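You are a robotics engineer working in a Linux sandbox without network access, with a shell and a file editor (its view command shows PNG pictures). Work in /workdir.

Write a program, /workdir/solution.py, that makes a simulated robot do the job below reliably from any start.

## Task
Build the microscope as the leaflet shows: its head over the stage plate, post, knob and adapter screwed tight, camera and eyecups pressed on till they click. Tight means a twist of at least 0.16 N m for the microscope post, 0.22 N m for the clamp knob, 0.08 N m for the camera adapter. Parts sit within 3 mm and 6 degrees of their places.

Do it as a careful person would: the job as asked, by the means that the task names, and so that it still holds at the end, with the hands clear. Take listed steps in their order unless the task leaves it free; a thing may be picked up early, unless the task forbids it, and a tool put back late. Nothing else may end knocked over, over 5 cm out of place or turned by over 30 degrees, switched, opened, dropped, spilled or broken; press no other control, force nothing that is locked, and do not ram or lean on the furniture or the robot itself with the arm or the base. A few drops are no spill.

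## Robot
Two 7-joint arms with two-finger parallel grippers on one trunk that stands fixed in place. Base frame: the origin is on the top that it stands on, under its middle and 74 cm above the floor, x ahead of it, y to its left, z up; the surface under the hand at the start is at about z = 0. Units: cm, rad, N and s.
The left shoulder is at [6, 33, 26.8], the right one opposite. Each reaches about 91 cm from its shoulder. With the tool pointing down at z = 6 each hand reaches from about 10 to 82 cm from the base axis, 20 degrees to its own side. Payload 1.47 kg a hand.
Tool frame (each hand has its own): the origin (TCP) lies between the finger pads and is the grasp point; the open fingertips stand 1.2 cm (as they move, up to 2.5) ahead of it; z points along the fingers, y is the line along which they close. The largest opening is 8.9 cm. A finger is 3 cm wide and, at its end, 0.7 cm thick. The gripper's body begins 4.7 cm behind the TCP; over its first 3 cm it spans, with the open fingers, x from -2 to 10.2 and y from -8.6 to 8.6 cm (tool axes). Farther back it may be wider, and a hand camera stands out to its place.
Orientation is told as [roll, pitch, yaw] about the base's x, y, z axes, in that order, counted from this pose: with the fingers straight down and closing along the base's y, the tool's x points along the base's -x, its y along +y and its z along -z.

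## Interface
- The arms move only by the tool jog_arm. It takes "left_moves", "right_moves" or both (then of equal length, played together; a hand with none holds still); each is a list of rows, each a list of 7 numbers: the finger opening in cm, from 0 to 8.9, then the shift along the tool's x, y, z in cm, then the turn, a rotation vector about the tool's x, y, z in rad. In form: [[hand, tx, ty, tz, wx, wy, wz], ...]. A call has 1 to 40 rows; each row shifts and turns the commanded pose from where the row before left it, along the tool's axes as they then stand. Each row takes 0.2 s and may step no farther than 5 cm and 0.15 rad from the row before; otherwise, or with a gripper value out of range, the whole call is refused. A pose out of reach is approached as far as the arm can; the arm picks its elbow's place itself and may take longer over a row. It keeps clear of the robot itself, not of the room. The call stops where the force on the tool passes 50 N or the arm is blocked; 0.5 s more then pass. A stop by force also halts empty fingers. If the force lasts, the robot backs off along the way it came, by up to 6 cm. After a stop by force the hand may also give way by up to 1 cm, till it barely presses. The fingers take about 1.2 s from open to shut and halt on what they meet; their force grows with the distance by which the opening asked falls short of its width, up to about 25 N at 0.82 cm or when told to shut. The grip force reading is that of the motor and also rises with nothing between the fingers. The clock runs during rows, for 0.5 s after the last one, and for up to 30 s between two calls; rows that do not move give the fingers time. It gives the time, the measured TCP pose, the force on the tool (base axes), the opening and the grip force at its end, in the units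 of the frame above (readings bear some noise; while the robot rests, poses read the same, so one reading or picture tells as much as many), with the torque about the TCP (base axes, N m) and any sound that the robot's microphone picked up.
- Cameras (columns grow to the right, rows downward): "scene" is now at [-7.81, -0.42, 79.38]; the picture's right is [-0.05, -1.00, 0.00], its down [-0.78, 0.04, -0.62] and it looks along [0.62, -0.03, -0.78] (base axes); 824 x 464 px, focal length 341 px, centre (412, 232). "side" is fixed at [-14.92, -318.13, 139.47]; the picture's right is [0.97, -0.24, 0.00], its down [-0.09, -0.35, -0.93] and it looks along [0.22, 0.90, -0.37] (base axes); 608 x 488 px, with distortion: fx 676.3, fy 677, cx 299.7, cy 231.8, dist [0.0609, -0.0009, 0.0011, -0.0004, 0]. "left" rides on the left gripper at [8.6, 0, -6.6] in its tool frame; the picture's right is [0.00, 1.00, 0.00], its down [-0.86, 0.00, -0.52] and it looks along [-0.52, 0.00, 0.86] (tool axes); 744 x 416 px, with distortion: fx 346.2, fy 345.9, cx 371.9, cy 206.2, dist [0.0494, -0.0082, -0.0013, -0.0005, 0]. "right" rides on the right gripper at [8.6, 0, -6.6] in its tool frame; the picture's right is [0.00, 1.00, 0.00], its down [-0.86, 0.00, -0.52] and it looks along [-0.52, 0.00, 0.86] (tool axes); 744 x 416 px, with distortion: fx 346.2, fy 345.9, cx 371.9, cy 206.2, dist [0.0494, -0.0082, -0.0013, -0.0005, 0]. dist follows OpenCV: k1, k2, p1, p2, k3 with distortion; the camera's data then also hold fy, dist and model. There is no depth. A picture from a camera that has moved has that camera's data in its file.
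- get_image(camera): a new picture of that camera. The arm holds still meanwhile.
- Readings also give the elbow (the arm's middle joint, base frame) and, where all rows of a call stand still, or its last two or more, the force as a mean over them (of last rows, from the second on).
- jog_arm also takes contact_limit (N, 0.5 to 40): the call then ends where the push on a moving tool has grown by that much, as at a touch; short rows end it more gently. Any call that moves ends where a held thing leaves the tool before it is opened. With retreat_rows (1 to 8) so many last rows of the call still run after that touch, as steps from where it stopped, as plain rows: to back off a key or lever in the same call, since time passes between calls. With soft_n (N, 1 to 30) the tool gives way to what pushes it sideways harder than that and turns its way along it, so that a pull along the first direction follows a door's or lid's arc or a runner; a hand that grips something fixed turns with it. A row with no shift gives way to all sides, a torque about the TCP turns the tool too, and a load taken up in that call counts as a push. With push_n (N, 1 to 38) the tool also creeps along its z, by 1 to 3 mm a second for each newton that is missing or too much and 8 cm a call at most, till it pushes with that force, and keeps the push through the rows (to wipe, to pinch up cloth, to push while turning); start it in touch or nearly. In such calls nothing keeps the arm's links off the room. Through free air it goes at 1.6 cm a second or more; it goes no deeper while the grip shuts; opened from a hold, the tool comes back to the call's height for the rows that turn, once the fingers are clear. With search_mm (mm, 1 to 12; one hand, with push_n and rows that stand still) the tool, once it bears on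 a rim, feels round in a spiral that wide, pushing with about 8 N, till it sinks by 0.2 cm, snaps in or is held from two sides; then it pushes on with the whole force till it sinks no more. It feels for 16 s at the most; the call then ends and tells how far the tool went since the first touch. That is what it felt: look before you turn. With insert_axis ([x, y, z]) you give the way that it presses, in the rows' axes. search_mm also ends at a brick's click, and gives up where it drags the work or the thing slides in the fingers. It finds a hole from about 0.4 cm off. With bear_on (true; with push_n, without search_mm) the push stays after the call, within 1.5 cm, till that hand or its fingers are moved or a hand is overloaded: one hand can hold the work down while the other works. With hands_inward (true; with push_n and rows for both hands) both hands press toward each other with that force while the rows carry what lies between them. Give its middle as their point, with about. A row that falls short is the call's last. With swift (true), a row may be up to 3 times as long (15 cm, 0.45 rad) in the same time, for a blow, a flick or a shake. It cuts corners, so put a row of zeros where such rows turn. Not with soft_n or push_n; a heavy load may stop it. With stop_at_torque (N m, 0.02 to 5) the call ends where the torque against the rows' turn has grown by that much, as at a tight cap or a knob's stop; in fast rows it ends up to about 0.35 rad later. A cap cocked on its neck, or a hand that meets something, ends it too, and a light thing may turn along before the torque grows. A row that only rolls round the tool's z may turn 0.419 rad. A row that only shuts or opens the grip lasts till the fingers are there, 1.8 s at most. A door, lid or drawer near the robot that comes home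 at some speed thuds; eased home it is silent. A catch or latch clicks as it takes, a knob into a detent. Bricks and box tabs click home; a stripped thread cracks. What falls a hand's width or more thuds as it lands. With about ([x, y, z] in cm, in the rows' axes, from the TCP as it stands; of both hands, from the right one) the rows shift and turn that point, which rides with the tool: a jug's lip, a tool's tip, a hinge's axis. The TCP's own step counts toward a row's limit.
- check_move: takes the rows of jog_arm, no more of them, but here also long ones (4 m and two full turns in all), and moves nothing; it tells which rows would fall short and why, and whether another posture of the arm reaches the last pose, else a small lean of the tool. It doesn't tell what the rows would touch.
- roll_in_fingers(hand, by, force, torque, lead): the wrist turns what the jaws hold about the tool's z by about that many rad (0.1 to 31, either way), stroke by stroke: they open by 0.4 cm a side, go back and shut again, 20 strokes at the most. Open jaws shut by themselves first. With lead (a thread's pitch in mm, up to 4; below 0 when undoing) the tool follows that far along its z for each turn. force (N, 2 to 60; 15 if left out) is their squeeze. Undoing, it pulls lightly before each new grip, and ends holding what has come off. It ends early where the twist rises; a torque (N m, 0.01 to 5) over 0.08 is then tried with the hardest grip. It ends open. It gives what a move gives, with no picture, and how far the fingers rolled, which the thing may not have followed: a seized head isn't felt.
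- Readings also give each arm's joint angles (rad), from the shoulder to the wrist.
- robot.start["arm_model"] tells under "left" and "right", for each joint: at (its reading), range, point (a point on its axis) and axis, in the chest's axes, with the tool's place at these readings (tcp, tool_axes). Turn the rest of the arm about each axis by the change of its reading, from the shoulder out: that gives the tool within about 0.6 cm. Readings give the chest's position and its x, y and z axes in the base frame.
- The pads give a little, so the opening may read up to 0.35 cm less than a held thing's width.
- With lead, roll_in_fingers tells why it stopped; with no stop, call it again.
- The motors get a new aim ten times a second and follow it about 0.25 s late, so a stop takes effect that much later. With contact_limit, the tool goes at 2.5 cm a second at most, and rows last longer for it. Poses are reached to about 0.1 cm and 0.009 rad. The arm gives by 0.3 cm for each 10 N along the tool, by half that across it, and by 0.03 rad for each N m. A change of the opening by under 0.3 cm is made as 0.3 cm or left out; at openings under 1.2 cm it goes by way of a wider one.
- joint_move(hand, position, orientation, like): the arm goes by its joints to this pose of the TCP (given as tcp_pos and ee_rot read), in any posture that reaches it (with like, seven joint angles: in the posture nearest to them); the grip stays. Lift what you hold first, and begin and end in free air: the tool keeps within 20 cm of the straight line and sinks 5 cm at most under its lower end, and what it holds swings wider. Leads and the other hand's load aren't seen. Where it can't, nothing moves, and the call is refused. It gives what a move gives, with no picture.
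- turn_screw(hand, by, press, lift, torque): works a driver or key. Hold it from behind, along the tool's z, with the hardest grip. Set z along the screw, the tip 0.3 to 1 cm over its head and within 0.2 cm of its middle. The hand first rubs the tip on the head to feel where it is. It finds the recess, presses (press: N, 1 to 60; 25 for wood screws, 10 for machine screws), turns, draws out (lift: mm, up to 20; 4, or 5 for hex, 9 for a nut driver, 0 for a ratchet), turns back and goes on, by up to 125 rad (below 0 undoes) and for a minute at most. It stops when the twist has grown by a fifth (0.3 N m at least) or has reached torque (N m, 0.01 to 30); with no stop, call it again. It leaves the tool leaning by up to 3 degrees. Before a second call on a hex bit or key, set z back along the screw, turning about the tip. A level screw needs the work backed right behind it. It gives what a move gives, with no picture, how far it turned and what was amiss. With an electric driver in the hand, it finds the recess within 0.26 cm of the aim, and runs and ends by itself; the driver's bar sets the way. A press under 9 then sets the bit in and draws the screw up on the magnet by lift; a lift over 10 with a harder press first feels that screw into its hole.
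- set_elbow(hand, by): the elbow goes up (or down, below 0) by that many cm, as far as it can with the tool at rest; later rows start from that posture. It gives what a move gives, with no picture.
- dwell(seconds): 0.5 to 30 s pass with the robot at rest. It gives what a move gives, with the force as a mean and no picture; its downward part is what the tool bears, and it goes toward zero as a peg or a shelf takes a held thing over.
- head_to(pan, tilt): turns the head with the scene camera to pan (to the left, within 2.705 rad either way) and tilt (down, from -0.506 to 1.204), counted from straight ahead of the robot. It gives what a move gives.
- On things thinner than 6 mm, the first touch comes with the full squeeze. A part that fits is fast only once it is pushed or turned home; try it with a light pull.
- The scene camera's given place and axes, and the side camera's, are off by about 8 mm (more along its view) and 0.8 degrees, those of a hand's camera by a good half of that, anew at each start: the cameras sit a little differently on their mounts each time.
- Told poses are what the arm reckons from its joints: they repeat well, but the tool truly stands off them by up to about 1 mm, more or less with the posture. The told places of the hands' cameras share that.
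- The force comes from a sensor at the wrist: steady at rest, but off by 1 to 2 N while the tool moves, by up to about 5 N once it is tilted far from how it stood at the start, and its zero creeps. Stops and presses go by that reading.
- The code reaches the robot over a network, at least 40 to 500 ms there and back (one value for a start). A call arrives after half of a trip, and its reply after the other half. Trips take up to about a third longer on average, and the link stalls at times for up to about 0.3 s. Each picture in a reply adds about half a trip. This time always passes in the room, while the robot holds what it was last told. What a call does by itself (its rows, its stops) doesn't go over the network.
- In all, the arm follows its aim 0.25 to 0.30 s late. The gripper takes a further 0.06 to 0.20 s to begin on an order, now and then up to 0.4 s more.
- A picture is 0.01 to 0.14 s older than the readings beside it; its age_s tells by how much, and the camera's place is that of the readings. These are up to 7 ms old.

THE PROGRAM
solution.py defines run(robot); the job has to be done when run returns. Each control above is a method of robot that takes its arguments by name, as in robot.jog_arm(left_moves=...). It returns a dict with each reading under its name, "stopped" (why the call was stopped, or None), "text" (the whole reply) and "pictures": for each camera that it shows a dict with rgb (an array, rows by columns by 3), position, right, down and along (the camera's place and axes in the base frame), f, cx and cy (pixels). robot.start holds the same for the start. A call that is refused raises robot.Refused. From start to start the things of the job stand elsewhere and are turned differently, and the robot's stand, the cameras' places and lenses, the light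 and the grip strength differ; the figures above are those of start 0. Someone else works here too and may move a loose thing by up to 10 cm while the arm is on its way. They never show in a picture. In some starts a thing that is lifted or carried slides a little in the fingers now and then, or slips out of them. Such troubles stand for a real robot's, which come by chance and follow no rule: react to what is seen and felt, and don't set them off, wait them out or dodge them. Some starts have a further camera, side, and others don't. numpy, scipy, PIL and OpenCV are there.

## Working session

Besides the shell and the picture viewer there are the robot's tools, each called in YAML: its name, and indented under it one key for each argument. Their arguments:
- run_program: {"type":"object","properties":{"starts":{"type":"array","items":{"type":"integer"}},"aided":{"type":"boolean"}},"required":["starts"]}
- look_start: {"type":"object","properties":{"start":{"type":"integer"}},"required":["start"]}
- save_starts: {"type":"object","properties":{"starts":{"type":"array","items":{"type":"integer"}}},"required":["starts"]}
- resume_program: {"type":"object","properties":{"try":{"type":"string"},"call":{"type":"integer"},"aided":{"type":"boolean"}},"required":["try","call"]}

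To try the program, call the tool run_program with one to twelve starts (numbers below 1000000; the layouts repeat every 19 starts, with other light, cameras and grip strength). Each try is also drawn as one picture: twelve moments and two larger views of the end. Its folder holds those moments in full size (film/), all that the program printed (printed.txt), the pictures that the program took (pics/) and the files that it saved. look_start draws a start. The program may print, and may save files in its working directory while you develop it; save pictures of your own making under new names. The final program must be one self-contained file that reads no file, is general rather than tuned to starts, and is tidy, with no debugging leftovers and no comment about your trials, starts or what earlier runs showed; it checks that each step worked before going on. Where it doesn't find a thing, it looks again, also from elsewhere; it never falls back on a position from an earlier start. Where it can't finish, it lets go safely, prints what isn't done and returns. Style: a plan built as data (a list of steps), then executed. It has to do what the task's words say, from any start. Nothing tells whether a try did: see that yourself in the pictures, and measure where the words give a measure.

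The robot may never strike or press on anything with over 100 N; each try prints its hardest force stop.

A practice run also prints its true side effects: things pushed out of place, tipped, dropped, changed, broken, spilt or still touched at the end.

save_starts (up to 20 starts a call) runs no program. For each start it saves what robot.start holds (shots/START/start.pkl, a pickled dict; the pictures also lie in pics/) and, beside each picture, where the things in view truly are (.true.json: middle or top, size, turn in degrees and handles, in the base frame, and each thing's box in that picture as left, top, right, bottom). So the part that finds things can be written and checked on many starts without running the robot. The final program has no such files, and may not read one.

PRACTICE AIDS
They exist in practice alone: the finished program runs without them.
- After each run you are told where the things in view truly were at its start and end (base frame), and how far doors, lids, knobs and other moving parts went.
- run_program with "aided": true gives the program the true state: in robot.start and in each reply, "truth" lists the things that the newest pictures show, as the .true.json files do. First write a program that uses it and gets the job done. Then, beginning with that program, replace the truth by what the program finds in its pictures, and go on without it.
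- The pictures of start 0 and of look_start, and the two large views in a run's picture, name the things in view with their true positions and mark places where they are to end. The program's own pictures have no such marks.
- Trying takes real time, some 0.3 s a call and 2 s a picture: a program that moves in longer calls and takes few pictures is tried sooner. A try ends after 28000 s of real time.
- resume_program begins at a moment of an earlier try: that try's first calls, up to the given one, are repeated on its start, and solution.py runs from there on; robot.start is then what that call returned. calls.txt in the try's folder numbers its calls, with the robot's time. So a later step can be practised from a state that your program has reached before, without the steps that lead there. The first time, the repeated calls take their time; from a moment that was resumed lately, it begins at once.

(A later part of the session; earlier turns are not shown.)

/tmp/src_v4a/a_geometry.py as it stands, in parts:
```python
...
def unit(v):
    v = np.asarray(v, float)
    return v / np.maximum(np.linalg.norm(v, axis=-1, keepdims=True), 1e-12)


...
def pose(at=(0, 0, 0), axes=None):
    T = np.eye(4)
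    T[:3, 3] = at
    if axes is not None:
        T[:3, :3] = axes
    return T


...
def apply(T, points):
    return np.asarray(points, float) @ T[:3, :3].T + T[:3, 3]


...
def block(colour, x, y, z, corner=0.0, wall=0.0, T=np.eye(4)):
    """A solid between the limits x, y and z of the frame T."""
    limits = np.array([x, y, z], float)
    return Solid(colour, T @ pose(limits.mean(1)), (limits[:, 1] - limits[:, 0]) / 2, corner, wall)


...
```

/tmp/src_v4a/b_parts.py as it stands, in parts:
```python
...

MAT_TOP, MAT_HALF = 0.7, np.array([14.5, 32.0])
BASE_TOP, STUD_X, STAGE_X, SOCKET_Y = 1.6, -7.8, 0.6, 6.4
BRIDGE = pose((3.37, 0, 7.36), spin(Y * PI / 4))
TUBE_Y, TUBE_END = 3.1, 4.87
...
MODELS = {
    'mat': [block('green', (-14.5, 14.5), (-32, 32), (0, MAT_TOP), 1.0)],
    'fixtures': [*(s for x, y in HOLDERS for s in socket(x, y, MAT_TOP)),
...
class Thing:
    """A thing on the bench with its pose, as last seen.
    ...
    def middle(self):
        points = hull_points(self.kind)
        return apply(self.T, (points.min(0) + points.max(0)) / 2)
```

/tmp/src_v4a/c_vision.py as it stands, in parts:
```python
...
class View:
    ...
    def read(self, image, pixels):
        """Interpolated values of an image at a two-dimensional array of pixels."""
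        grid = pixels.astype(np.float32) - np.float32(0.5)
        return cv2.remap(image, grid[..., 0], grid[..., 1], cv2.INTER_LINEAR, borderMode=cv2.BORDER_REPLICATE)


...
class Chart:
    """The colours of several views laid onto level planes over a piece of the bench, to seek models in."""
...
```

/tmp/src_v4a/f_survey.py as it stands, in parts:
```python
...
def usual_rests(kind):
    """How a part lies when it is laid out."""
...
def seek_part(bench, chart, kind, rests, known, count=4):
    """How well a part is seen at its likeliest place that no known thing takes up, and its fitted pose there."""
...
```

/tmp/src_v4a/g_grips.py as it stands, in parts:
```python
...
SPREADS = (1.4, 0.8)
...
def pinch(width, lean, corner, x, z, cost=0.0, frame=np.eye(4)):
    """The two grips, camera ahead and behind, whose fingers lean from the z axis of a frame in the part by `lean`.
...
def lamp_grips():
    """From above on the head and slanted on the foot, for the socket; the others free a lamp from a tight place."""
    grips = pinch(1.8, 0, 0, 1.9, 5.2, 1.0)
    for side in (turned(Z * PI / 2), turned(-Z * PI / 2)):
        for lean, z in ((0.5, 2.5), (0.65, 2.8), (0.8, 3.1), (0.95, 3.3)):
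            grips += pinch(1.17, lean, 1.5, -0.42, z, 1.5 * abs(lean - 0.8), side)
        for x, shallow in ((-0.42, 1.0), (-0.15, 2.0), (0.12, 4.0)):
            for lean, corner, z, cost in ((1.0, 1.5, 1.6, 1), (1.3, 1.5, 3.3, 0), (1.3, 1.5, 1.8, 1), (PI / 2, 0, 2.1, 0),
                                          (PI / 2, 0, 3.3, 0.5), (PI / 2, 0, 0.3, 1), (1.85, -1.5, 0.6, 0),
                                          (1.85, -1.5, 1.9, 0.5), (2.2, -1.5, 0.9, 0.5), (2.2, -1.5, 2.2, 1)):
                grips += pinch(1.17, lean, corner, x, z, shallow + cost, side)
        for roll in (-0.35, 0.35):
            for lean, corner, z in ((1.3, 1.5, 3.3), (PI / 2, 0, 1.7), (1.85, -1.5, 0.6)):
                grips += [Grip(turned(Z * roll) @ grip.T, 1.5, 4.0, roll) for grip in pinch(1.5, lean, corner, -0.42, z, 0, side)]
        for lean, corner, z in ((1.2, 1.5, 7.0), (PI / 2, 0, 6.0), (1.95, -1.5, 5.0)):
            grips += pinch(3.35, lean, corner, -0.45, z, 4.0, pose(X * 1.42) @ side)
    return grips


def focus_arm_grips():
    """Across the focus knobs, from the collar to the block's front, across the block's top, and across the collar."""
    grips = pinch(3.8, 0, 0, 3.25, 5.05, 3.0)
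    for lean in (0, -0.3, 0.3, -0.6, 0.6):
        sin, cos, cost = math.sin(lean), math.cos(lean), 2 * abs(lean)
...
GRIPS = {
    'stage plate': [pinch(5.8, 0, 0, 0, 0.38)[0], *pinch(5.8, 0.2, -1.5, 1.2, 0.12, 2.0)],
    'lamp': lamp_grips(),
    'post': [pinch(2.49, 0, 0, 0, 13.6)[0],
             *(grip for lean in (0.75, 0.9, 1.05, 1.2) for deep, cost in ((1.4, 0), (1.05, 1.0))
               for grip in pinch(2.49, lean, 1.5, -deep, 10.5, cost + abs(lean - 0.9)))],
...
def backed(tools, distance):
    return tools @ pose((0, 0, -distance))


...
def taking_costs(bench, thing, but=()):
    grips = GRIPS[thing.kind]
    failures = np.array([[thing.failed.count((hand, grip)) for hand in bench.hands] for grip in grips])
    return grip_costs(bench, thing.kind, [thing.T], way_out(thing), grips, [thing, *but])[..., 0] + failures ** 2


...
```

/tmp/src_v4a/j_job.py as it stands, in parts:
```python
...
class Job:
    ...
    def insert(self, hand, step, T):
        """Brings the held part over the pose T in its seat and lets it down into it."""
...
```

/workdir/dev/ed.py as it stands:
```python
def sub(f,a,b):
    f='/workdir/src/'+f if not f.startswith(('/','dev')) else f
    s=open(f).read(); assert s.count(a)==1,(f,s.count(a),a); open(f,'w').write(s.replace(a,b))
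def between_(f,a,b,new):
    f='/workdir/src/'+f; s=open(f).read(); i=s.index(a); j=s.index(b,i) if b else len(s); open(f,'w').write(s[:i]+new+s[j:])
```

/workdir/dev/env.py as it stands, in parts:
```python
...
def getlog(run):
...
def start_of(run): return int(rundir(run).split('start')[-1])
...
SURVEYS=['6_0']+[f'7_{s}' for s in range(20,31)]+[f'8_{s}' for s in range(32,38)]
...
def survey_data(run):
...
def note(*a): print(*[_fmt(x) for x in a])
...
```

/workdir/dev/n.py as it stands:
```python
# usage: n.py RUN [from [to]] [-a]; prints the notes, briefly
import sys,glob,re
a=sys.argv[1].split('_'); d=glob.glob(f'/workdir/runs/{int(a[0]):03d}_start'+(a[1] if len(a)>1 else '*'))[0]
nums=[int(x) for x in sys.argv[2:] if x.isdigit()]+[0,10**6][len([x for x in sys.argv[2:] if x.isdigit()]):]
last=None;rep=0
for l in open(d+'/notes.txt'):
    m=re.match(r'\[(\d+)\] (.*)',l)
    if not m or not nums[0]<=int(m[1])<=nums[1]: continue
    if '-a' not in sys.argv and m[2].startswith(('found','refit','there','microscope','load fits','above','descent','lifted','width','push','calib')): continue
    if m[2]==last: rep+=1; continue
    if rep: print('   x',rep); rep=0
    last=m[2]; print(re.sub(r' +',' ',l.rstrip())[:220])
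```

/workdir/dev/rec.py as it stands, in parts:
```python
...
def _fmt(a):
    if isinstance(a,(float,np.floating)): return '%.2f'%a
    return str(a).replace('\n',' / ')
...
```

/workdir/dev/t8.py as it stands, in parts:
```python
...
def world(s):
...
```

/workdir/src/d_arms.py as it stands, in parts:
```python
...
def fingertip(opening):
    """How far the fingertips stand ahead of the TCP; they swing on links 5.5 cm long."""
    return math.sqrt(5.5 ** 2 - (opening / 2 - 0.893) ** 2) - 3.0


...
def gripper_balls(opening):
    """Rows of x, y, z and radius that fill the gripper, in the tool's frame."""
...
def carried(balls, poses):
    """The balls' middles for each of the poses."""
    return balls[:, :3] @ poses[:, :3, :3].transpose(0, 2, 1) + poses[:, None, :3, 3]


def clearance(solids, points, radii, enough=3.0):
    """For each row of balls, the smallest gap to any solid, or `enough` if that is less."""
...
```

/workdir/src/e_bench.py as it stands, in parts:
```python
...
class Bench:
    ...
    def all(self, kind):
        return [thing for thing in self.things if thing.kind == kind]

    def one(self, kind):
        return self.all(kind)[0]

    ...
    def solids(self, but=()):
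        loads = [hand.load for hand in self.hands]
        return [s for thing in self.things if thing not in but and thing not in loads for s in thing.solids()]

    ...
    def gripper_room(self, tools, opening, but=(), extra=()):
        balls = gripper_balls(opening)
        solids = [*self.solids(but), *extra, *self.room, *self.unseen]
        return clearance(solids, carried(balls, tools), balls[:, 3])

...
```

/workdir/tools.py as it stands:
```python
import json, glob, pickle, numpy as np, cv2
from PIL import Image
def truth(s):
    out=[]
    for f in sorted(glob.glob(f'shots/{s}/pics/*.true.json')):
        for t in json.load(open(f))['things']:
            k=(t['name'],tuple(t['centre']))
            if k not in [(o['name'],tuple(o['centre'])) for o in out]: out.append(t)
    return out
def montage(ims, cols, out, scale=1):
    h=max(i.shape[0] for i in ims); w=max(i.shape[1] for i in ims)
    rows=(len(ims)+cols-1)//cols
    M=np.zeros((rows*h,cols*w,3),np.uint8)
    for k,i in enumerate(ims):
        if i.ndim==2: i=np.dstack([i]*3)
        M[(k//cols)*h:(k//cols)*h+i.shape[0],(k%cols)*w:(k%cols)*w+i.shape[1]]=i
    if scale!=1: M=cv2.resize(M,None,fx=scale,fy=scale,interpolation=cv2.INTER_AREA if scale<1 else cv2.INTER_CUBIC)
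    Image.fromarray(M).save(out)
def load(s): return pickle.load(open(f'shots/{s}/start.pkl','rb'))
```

View /workdir/pics/m1.png

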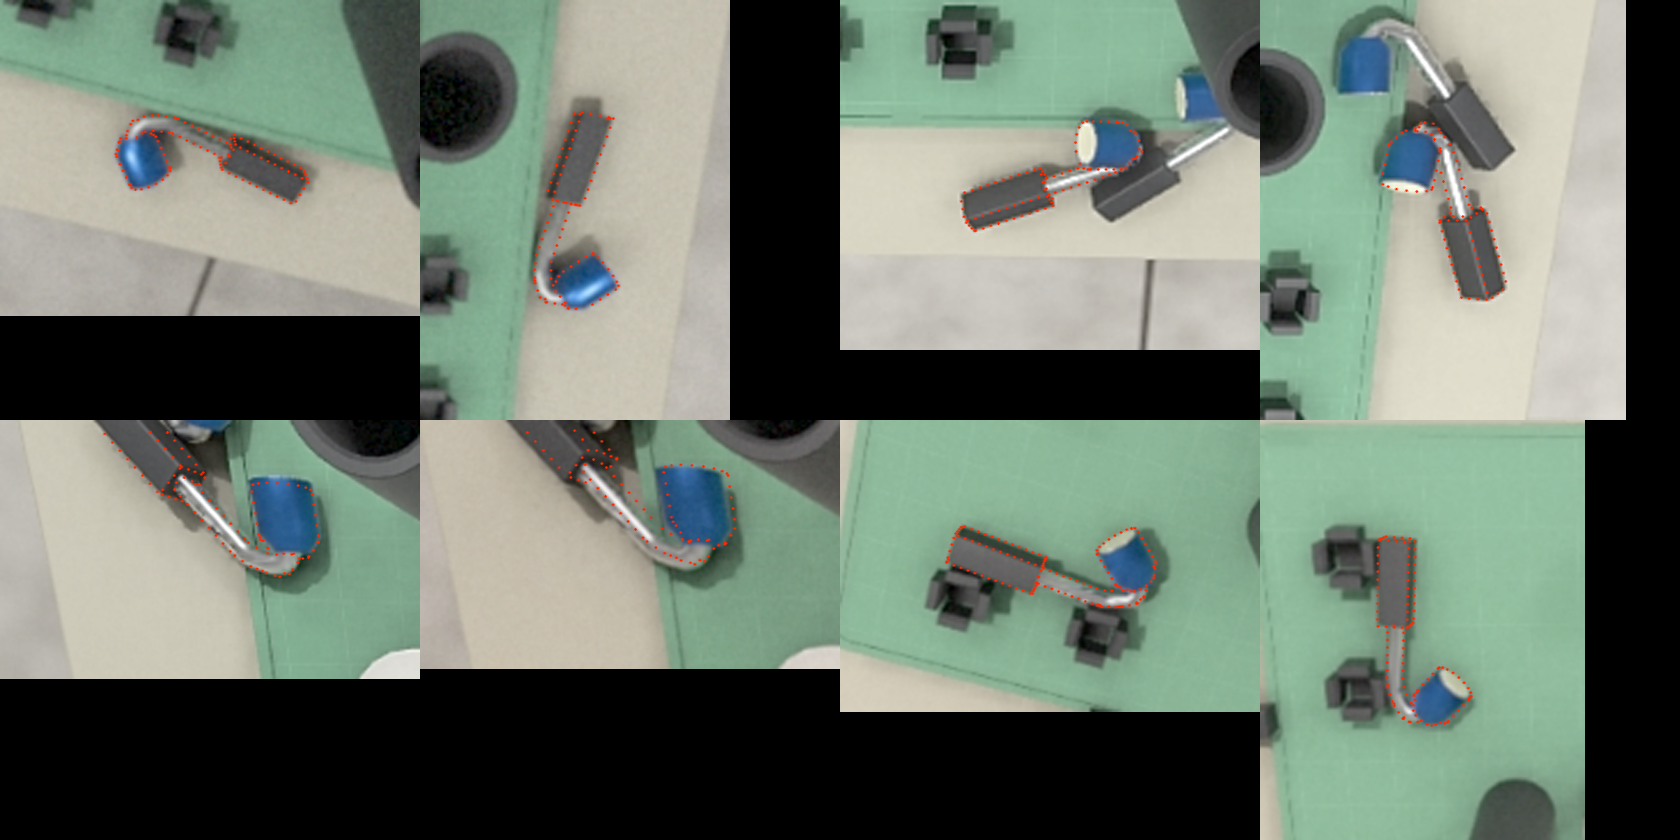

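```bash
cd /workdir && cat > dev/t21.py <<'E'
from env import *
from t8 import world
def lampworld(s):
    f=f'dev/lampworld{s}.pkl'; bench=world(s)
    if not os.path.exists(f):
        run=[x for x in SURVEYS if start_of(x)%19==s][0]
        hs,views,base,tr=survey_data(run); V=views['left']+views['right']
        known=[t for t in bench.things if t.kind not in('lamp','mat')]; mat=bench.one('mat').T
        ch=Chart(V,mat[:2,3]+(-30,-42),mat[:2,3]+(25,50),0.25,bench.ground); out=[]
        for k in range(2):
            st,T=seek_part(bench,ch,'lamp',usual_rests('lamp'),known); known.append(Thing('lamp',T)); out.append(T)
        pickle.dump(out,open(f,'wb'))
    for t,T in zip(bench.all('lamp'),pickle.load(open(f,'rb'))): t.T=T
    return bench
if __name__=='__main__':
  for s in map(int,sys.argv[1:]):
    bench=lampworld(s)
    for lamp in bench.all('lamp'):
        c=taking_costs(bench,lamp); print(s,lamp.middle(),lamp.T[2,:3],c.min(0),np.isfinite(c).any(1).sum())
        if c.min()<4: continue
        rows=[]
        for i,g in enumerate(GRIPS['lamp']):
            tool=(lamp.T@g.T)[None]
            if tool[0,2,2]>0.1: continue
            r0=bench.gripper_room(tool,g.width,[lamp])[0]
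            r1=[min(bench.gripper_room(backed(tool,d),g.width+sp,[lamp])[0] for d in (0,1,2.2,4,7)) for sp in SPREADS]
            who=min([t for t in bench.things if t is not lamp],key=lambda t:clearance(t.solids(),carried(gripper_balls(g.width+0.8),tool),gripper_balls(g.width+0.8)[:,3])[0]).kind
            rows.append((min(r0+0.06,max(r1)-0.03),i,g.width,g.cost,g.roll,np.degrees(np.arccos(-tool[0,2,2])),r0,*r1,c[i].min(),who))
        for r in sorted(rows,reverse=True)[:6]: print('   ',*[_fmt(x) for x in r[1:]]) if 0 else note('   ',*r[1:])
E
python3 dev/t21.py 0 11 17
```

```text
0 [ 68.13 -26.89   0.77] [ 0.14  0.99 -0.01] [inf inf] 0
    63 1.17 4.00 0.00 17.68 0.35 -0.20 0.02 inf mat
    62 1.17 4.00 0.00 17.68 0.35 -0.20 0.02 inf mat
    67 1.17 4.50 0.00 36.55 0.38 -0.12 0.02 inf mat
    66 1.17 4.50 0.00 36.55 0.38 -0.12 0.02 inf mat
    47 1.17 2.50 0.00 36.55 0.32 -0.33 -0.04 inf mat
    46 1.17 2.50 0.00 36.55 0.32 -0.33 -0.04 inf mat
0 [ 60.55 -39.46   1.3 ] [-0.01  0.99 -0.12] [ inf 1.36] 70
11 [ 67.43 -16.3    1.29] [0.35 0.94 0.03] [3.59 3.58] 7
11 [ 66.29 -12.23   0.88] [0.3  0.95 0.02] [inf inf] 0
    51 1.17 5.00 0.00 35.66 -0.07 -0.07 -0.19 inf lamp
    50 1.17 5.00 0.00 35.66 -0.07 -0.07 -0.19 inf lamp
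    67 1.17 4.50 0.00 40.73 0.09 -0.09 -0.10 inf lamp
    66 1.17 4.50 0.00 40.73 0.09 -0.09 -0.10 inf lamp
    55 1.17 5.00 0.00 22.61 -0.11 -0.11 -0.25 inf lamp
    54 1.17 5.00 0.00 22.61 -0.11 -0.11 -0.25 inf lamp
17 [ 69.43 -26.56   1.17] [ 0.05  1.   -0.08] [ inf 1.31] 19
17 [ 59.21 -31.73   1.54] [0.01 1.   0.03] [inf inf] 0
    69 1.17 5.00 0.00 38.00 0.07 -0.14 -0.10 inf fixtures
    68 1.17 5.00 0.00 38.00 0.07 -0.14 -0.10 inf fixtures
    53 1.17 4.00 0.00 13.59 -0.08 -0.18 -0.19 inf fixtures
    52 1.17 4.00 0.00 13.59 -0.08 -0.18 -0.19 inf fixtures
    49 1.17 3.00 0.00 38.00 -0.12 -0.23 -0.24 inf fixtures
    48 1.17 3.00 0.00 38.00 -0.12 -0.23 -0.24 inf fixtures
```

```bash
cd /workdir && python3 - <<'E'
exec(open('dev/ed.py').read())
sub('g_grips.py',"for x, shallow in ((-0.42, 1.0), (-0.15, 2.0), (0.12, 4.0)):","for x, shallow in ((-0.42, 1.0), (-0.15, 2.0), (0.2, 4.0)):")
sub('g_grips.py',"""pose(X * 1.42) @ side)
    return grips""","""pose(X * 1.42) @ side)
    along_head = unit((0.63, 0, -0.77))
    for up in (Y, -Y):
        head = pose((1.61, 0, 6.66), np.c_[np.cross(along_head, up), along_head, up])
        for outward in (0, 0.7):
            for z, cost in ((-0.55, 3.0), (-0.3, 5.0)):
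                grips += pinch(2.58, 0, 0, outward * up[1], z, cost, head)
    return grips""")
E
python3 - <<'E'
import sys; sys.path.insert(0,'/workdir/dev')
from env import *
for g in GRIPS['lamp'][-16::2]: print(apply(g.T,(0,0,fingertip(g.width))),g.T[:3,2],g.T[:3,1])
E
python3 dev/t21.py 0 11 17
```

```text
[ 1.61 -0.55  6.66] [ 0. -1.  0.] [ 0.63  0.   -0.77]
[ 1.61 -0.3   6.66] [ 0. -1.  0.] [ 0.63  0.   -0.77]
[ 2.15 -0.55  7.1 ] [ 0. -1.  0.] [ 0.63  0.   -0.77]
[ 2.15 -0.3   7.1 ] [ 0. -1.  0.] [ 0.63  0.   -0.77]
[1.61 0.55 6.66] [0. 1. 0.] [ 0.63  0.   -0.77]
[1.61 0.3  6.66] [0. 1. 0.] [ 0.63  0.   -0.77]
[2.15 0.55 7.1 ] [0. 1. 0.] [ 0.63  0.   -0.77]
[2.15 0.3  7.1 ] [0. 1. 0.] [ 0.63  0.   -0.77]
0 [ 68.13 -26.89   0.77] [ 0.14  0.99 -0.01] [ inf 4.77] 2
    67 1.17 4.50 0.00 36.55 0.41 -0.04 0.07 4.77 mat
    66 1.17 4.50 0.00 36.55 0.41 -0.04 0.07 5.45 mat
    63 1.17 4.00 0.00 17.68 0.39 -0.21 0.04 inf sleeve
    62 1.17 4.00 0.00 17.68 0.39 -0.21 0.04 inf sleeve
    51 1.17 5.00 0.00 33.94 0.31 -0.05 0.01 inf mat
    50 1.17 5.00 0.00 33.94 0.31 -0.05 0.01 inf mat
0 [ 60.55 -39.46   1.3 ] [-0.01  0.99 -0.12] [ inf 1.36] 72
11 [ 67.43 -16.3    1.29] [0.35 0.94 0.03] [3.59 3.58] 7
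11 [ 66.29 -12.23   0.88] [0.3  0.95 0.02] [inf inf] 0
    51 1.17 5.00 0.00 35.66 -0.00 -0.00 -0.11 inf lamp
    50 1.17 5.00 0.00 35.66 -0.00 -0.00 -0.11 inf lamp
    67 1.17 4.50 0.00 40.73 0.15 -0.01 -0.03 inf lamp
    66 1.17 4.50 0.00 40.73 0.15 -0.01 -0.03 inf lamp
    63 1.17 4.00 0.00 24.53 0.12 -0.04 -0.04 inf lamp
    62 1.17 4.00 0.00 24.53 0.12 -0.04 -0.04 inf lamp
17 [ 69.43 -26.56   1.17] [ 0.05  1.   -0.08] [ inf 1.31] 29
17 [ 59.21 -31.73   1.54] [0.01 1.   0.03] [ inf 2.94] 2
```

```bash
cd /workdir && python3 - <<'E'
exec(open('dev/ed.py').read())
sub('g_grips.py',"(0.2, 4.0)):","(0.18, 4.0)):")
sub('b_parts.py',"'mat': [block('green', (-14.5, 14.5), (-32, 32), (0, MAT_TOP), 1.0)],","'mat': [block('green', (-14.5, 14.5), (-32, 32), (0, MAT_TOP - GRAZE), 1.0)],")
sub('b_parts.py',"MAT_TOP, MAT_HALF = 0.7, np.array([14.5, 32.0])\n","MAT_TOP, MAT_HALF = 0.7, np.array([14.5, 32.0])\nGRAZE = 0.12  # the mat counts as this much thinner, so that fingertips may come down on it\n")
E
python3 dev/t21.py 0; grep -n "'mat'" src/*.py | cut -c1-140
```

```text
0 [ 68.13 -26.89   0.77] [ 0.14  0.99 -0.01] [inf 4.1] 6
    67 1.17 4.50 0.00 36.55 0.47 0.06 0.16 4.10 mat
    66 1.17 4.50 0.00 36.55 0.47 0.06 0.16 4.78 mat
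    51 1.17 5.00 0.00 33.94 0.37 0.05 0.10 4.97 mat
    50 1.17 5.00 0.00 33.94 0.37 0.05 0.10 4.85 mat
    69 1.17 5.00 0.00 36.55 0.26 0.05 0.08 5.06 mat
    68 1.17 5.00 0.00 36.55 0.26 0.05 0.08 5.74 mat
0 [ 60.55 -39.46   1.3 ] [-0.01  0.99 -0.12] [ inf 1.13] 74
src/b_parts.py:19:    'mat': [block('green', (-14.5, 14.5), (-32, 32), (0, MAT_TOP - GRAZE), 1.0)],
src/e_bench.py:44:        for kind, half, top in (('mat', MAT_HALF, MAT_TOP), ('base', (11, 8.5), MAT_TOP + BASE_TOP)):
src/e_bench.py:170:        side = min(42.0, self.one('mat').T[1, 3] + 38) if hand.outward > 0 else 50.0
src/f_survey.py:124:    return max(fitted, key=lambda f: f[0], default=(0, 0.0, bench.one('mat').T @ pose((0, -40, 0))))[1:]
src/g_grips.py:161:    kind, mat, base = thing.kind, bench.one('mat'), bench.one('base')
src/i_lookout.py:48:        side, mat = hand.outward, self.bench.one('mat').T
src/i_lookout.py:67:        bench.things = [Thing('mat', mat), bench.built['base']]
src/i_lookout.py:96:        bench, mat = self.bench, self.bench.one('mat').T
src/i_lookout.py:146:        known = [other for other in bench.things if other is not thing and other.kind != 'mat']
src/i_lookout.py:165:                    strength, T = self.seek_near(thing, views, 48, rests, bench.one('mat').T[:2, 3])
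src/i_lookout.py:196:                              [*bench.solids([*things, bench.one('mat')]), *others], (8, 4, 2))
```

```bash
cd /workdir && python3 - <<'E'
import sys; sys.path.insert(0,'/workdir/dev')
from env import *
for run in ('22','23','21_39'):
    for i,(n,a,r) in enumerate(getlog(run)):
        if n=='roll_in_fingers': print(run,i,a,r.get('fingers rolled'),r['stopped'],r.get('heard'),r[a['hand']+'_grip_width'], [k for k in r if not k.startswith(('left','right'))])
print(r.keys())
log=getlog('22'); print([r['text'][-500:] for n,a,r in log if n=='roll_in_fingers' and a['by']<0][:1])
E
python3 dev/n.py 21_39 | grep -n -E "==|seated|TROUBLE|roll" | tail -40
```

```text
22 8 {'hand': 'left', 'by': 31, 'force': 25, 'torque': 0.308, 'lead': 1.5} 19.024 None None 5.28 ['stopped', 'text', 't', 'chest position', 'chest axes', 'head pan, tilt', 'fingers rolled', 'strokes', 'pictures']
22 10 {'hand': 'left', 'by': 15.975999999999999, 'force': 25, 'torque': 0.308, 'lead': 1.5} 15.708 None None 5.19 ['stopped', 'text', 't', 'chest position', 'chest axes', 'head pan, tilt', 'fingers rolled', 'strokes', 'pictures']
22 12 {'hand': 'left', 'by': 1, 'force': 25, 'torque': 0.308, 'lead': 1.5} 0.995 None None 5.28 ['stopped', 'text', 't', 'chest position', 'chest axes', 'head pan, tilt', 'fingers rolled', 'strokes', 'pictures']
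22 14 {'hand': 'left', 'by': 1, 'force': 25, 'torque': 0.308, 'lead': 1.5} 0.995 None None 5.37 ['stopped', 'text', 't', 'chest position', 'chest axes', 'head pan, tilt', 'fingers rolled', 'strokes', 'pictures']
22 16 {'hand': 'left', 'by': 0.5, 'force': 25, 'torque': 0.308, 'lead': 1.5} 0.506 None None 5.31 ['stopped', 'text', 't', 'chest position', 'chest axes', 'head pan, tilt', 'fingers rolled', 'strokes', 'pictures']
22 18 {'hand': 'left', 'by': 0.5, 'force': 25, 'torque': 0.308, 'lead': 1.5} 0.506 None None 5.19 ['stopped', 'text', 't', 'chest position', 'chest axes', 'head pan, tilt', 'fingers rolled', 'strokes', 'pictures']
22 20 {'hand': 'left', 'by': 0.3, 'force': 25, 'torque': 0.308, 'lead': 1.5} 0.297 None None 5.28 ['stopped', 'text', 't', 'chest position', 'chest axes', 'head pan, tilt', 'fingers rolled', 'strokes', 'pictures']
22 22 {'hand': 'left', 'by': 0.3, 'force': 25, 'torque': 0.308, 'lead': 1.5} 0.297 None None 5.39 ['stopped', 'text', 't', 'chest position', 'chest axes', 'head pan, tilt', 'fingers rolled', 'strokes', 'pictures']
22 24 {'hand': 'left', 'by': 0.3, 'force': 25, 'torque': 0.308, 'lead': 1.5} 0.297 None None 5.39 ['stopped', 'text', 't', 'chest position', 'chest axes', 'head pan, tilt', 'fingers rolled', 'strokes', 'pictures']
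22 26 {'hand': 'left', 'by': 0.3, 'force': 25, 'torque': 0.308, 'lead': 1.5} 0.017 the twist at the wrist rose to the torque asked for None 5.45 ['stopped', 'text', 't', 'chest position', 'chest axes', 'head pan, tilt', 'fingers rolled', 'strokes', 'pictures']
22 28 {'hand': 'left', 'by': -0.5, 'force': 25, 'torque': 0.6, 'lead': -1.5} -0.506 None None 5.19 ['stopped', 'text', 't', 'chest position', 'chest axes', 'head pan, tilt', 'fingers rolled', 'strokes', 'pictures']
22 30 {'hand': 'left', 'by': -0.5, 'force': 25, 'torque': 0.6, 'lead': -1.5} -0.506 None None 5.19 ['stopped', 'text', 't', 'chest position', 'chest axes', 'head pan, tilt', 'fingers rolled', 'strokes', 'pictures']
22 32 {'hand': 'left', 'by': -1, 'force': 25, 'torque': 0.6, 'lead': -1.5} -0.995 None None 5.19 ['stopped', 'text', 't', 'chest position', 'chest axes', 'head pan, tilt', 'fingers rolled', 'strokes', 'pictures']
22 34 {'hand': 'left', 'by': 5, 'force': 25, 'torque': 0.308, 'lead': 1.5} 1.833 the twist at the wrist rose to the torque asked for None 5.28 ['stopped', 'text', 't', 'chest position', 'chest axes', 'head pan, tilt', 'fingers rolled', 'strokes', 'pictures']
23 5 {'hand': 'left', 'by': 31, 'force': 25, 'torque': 0.11199999999999999, 'lead': 1.25} 12.165 the twist at the wrist rose to the torque asked for None 5.05 ['stopped', 'text', 't', 'chest position', 'chest axes', 'head pan, tilt', 'fingers rolled', 'strokes', 'pictures']
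21_39 236 {'hand': 'right', 'by': 31, 'force': 25, 'torque': 0.22399999999999998, 'lead': 1.5} 18.5 None None 3.81 ['stopped', 'text', 't', 'chest position', 'chest axes', 'head pan, tilt', 'fingers rolled', 'strokes', 'pictures']
21_39 237 {'hand': 'right', 'by': 31, 'force': 25, 'torque': 0.22399999999999998, 'lead': 1.5} 0.192 the twist at the wrist rose to the torque asked for None 3.81 ['stopped', 'text', 't', 'chest position', 'chest axes', 'head pan, tilt', 'fingers rolled', 'strokes', 'pictures']
21_39 336 {'hand': 'left', 'by': 31, 'force': 25, 'torque': 0.308, 'lead': 1.5} 19.024 None None 5.33 ['stopped', 'text', 't', 'chest position', 'chest axes', 'head pan, tilt', 'fingers rolled', 'strokes', 'pictures']
21_39 337 {'hand': 'left', 'by': 31, 'force': 25, 'torque': 0.308, 'lead': 1.5} 15.533 None None 5.25 ['stopped', 'text', 't', 'chest position', 'chest axes', 'head pan, tilt', 'fingers rolled', 'strokes', 'pictures']
21_39 338 {'hand': 'left', 'by': 31, 'force': 25, 'torque': 0.308, 'lead': 1.5} 3.613 the twist at the wrist rose to the torque asked for None 5.25 ['stopped', 'text', 't', 'chest position', 'chest axes', 'head pan, tilt', 'fingers rolled', 'strokes', 'pictures']
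21_39 393 {'hand': 'left', 'by': 31, 'force': 25, 'torque': 0.11199999999999999, 'lead': 1.5} 0.192 the twist at the wrist rose to the torque asked for None 5.07 ['stopped', 'text', 't', 'chest position', 'chest axes', 'head pan, tilt', 'fingers rolled', 'strokes', 'pictures']
dict_keys(['stopped', 'text', 't', 'left_tcp_pos', 'left_ee_rot', 'left_wrist_force', 'left_wrist_torque', 'left_grip_width', 'left_gripper_force', 'left_joint angles', 'left_elbow', 'right_tcp_pos', 'right_ee_rot', 'right_wrist_force', 'right_wrist_torque', 'right_grip_width', 'right_gripper_force', 'right_joint angles', 'right_elbow', 'chest position', 'chest axes', 'head pan, tilt', 'pictures'])
['cp_pos: [59.11, -3.69, 26.64]\nright_ee_rot: [0.002, -0.429, 2.616]\nright_wrist_force: [-0.2, -0.3, 0.3]\nright_mean force: [0.07, -0.29, 0.36]\nright_wrist_torque: [0.05, -0.04, -0.02]\nright_grip_width: 4.67\nright_gripper_force: 0.0\nright_joint angles: [0.351, 0.826, 0.026, 0.733, 0.323, 1.848, 0.942]\nright_elbow: [29.5, -24.2, 42.79]\nchest position: [0.01, -0.01, 26.79]\nchest axes: [[1.0, 0.0, 0.0], [0.0, 1.0, 0.0], [0.0, 0.0, 1.0]]\nhead pan, tilt: [0.159, 0.949]\nfingers rolled: -0.506\nstrokes: 1']
41:[195] seated right lamp [-0.04 -0.02 -0.01] [-0.88 2.24 -1.22] 0.60
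42:[195] == post t 384.10
51:[231] == post hover t 457.20
54:[236] roll 18.50 None
55:[237] roll 0.19 the twist at the wrist rose to the torque asked for
56:[243] seated post [-0.03 -0.04 -0.08] [-0.23 0.02 0. ] 0.47
57:[243] == sleeve t 555.60
60:[259] == sleeve hover t 584.70
66:[273] seated sleeve [ 0.03 -0.03 0.11] [ 0.16 -0.05 -0. ] 0.75
67:[273] == focus arm t 631.90
70:[287] == focus arm hover t 653.60
73:[297] seated focus arm [0.04 0.14 0.18] [-0.36 0.56 -0.13] 0.46
74:[297] == clamp knob t 668.40
81:[331] == clamp knob hover t 729.60
84:[336] roll 19.02 None
85:[337] roll 15.53 None
86:[338] roll 3.61 the twist at the wrist rose to the torque asked for
87:[344] seated clamp knob [0.14 0.15 0.07] [ 0.81 -0.33 -0. ] 0.68
88:[344] == head t 914.40
91:[359] == head hover t 937.60
95:[370] seated head [-0.05 -0.01 -0.05] [0.13 0.25 0.19] 0.54
96:[370] == camera adapter t 971.50
100:[387] == camera adapter hover t 1000.90
104:[393] roll 0.19 the twist at the wrist rose to the torque asked for
105:[399] seated camera adapter [ 0.04 -0.07 0.24] [-0.39 0.15 0. ] 0.69
106:[399] == camera t 1035.40
109:[414] == camera hover t 1059.30
113:[428] seated camera [ 0.01 -0.03 -0.03] [-0.42 0.1 -0. ] 0.56
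114:[428] == left eyepiece t 1079.40
117:[444] == left eyepiece hover t 1111.20
120:[454] seated left eyepiece [-0.04 -0.03 -0.01] [-0.84 0.96 -0. ] 0.62
121:[454] == right eyepiece t 1125.50
125:[484] == right eyepiece hover t 1185.60
128:[494] seated right eyepiece [-0.06 -0.03 -0.02] [-0.41 1.47 0. ] 0.47
129:[494] == left eyecup t 1199.90
132:[513] == left eyecup hover t 1238.30
136:[526] seated left eyecup [-0.1 0.01 0.02] [-1.42 0.58 -0. ] 0.52
137:[526] == right eyecup t 1256.00
141:[543] == right eyecup hover t 1285.30
148:[555] TROUBLE the right eyecup does not go in None ['', '']
```

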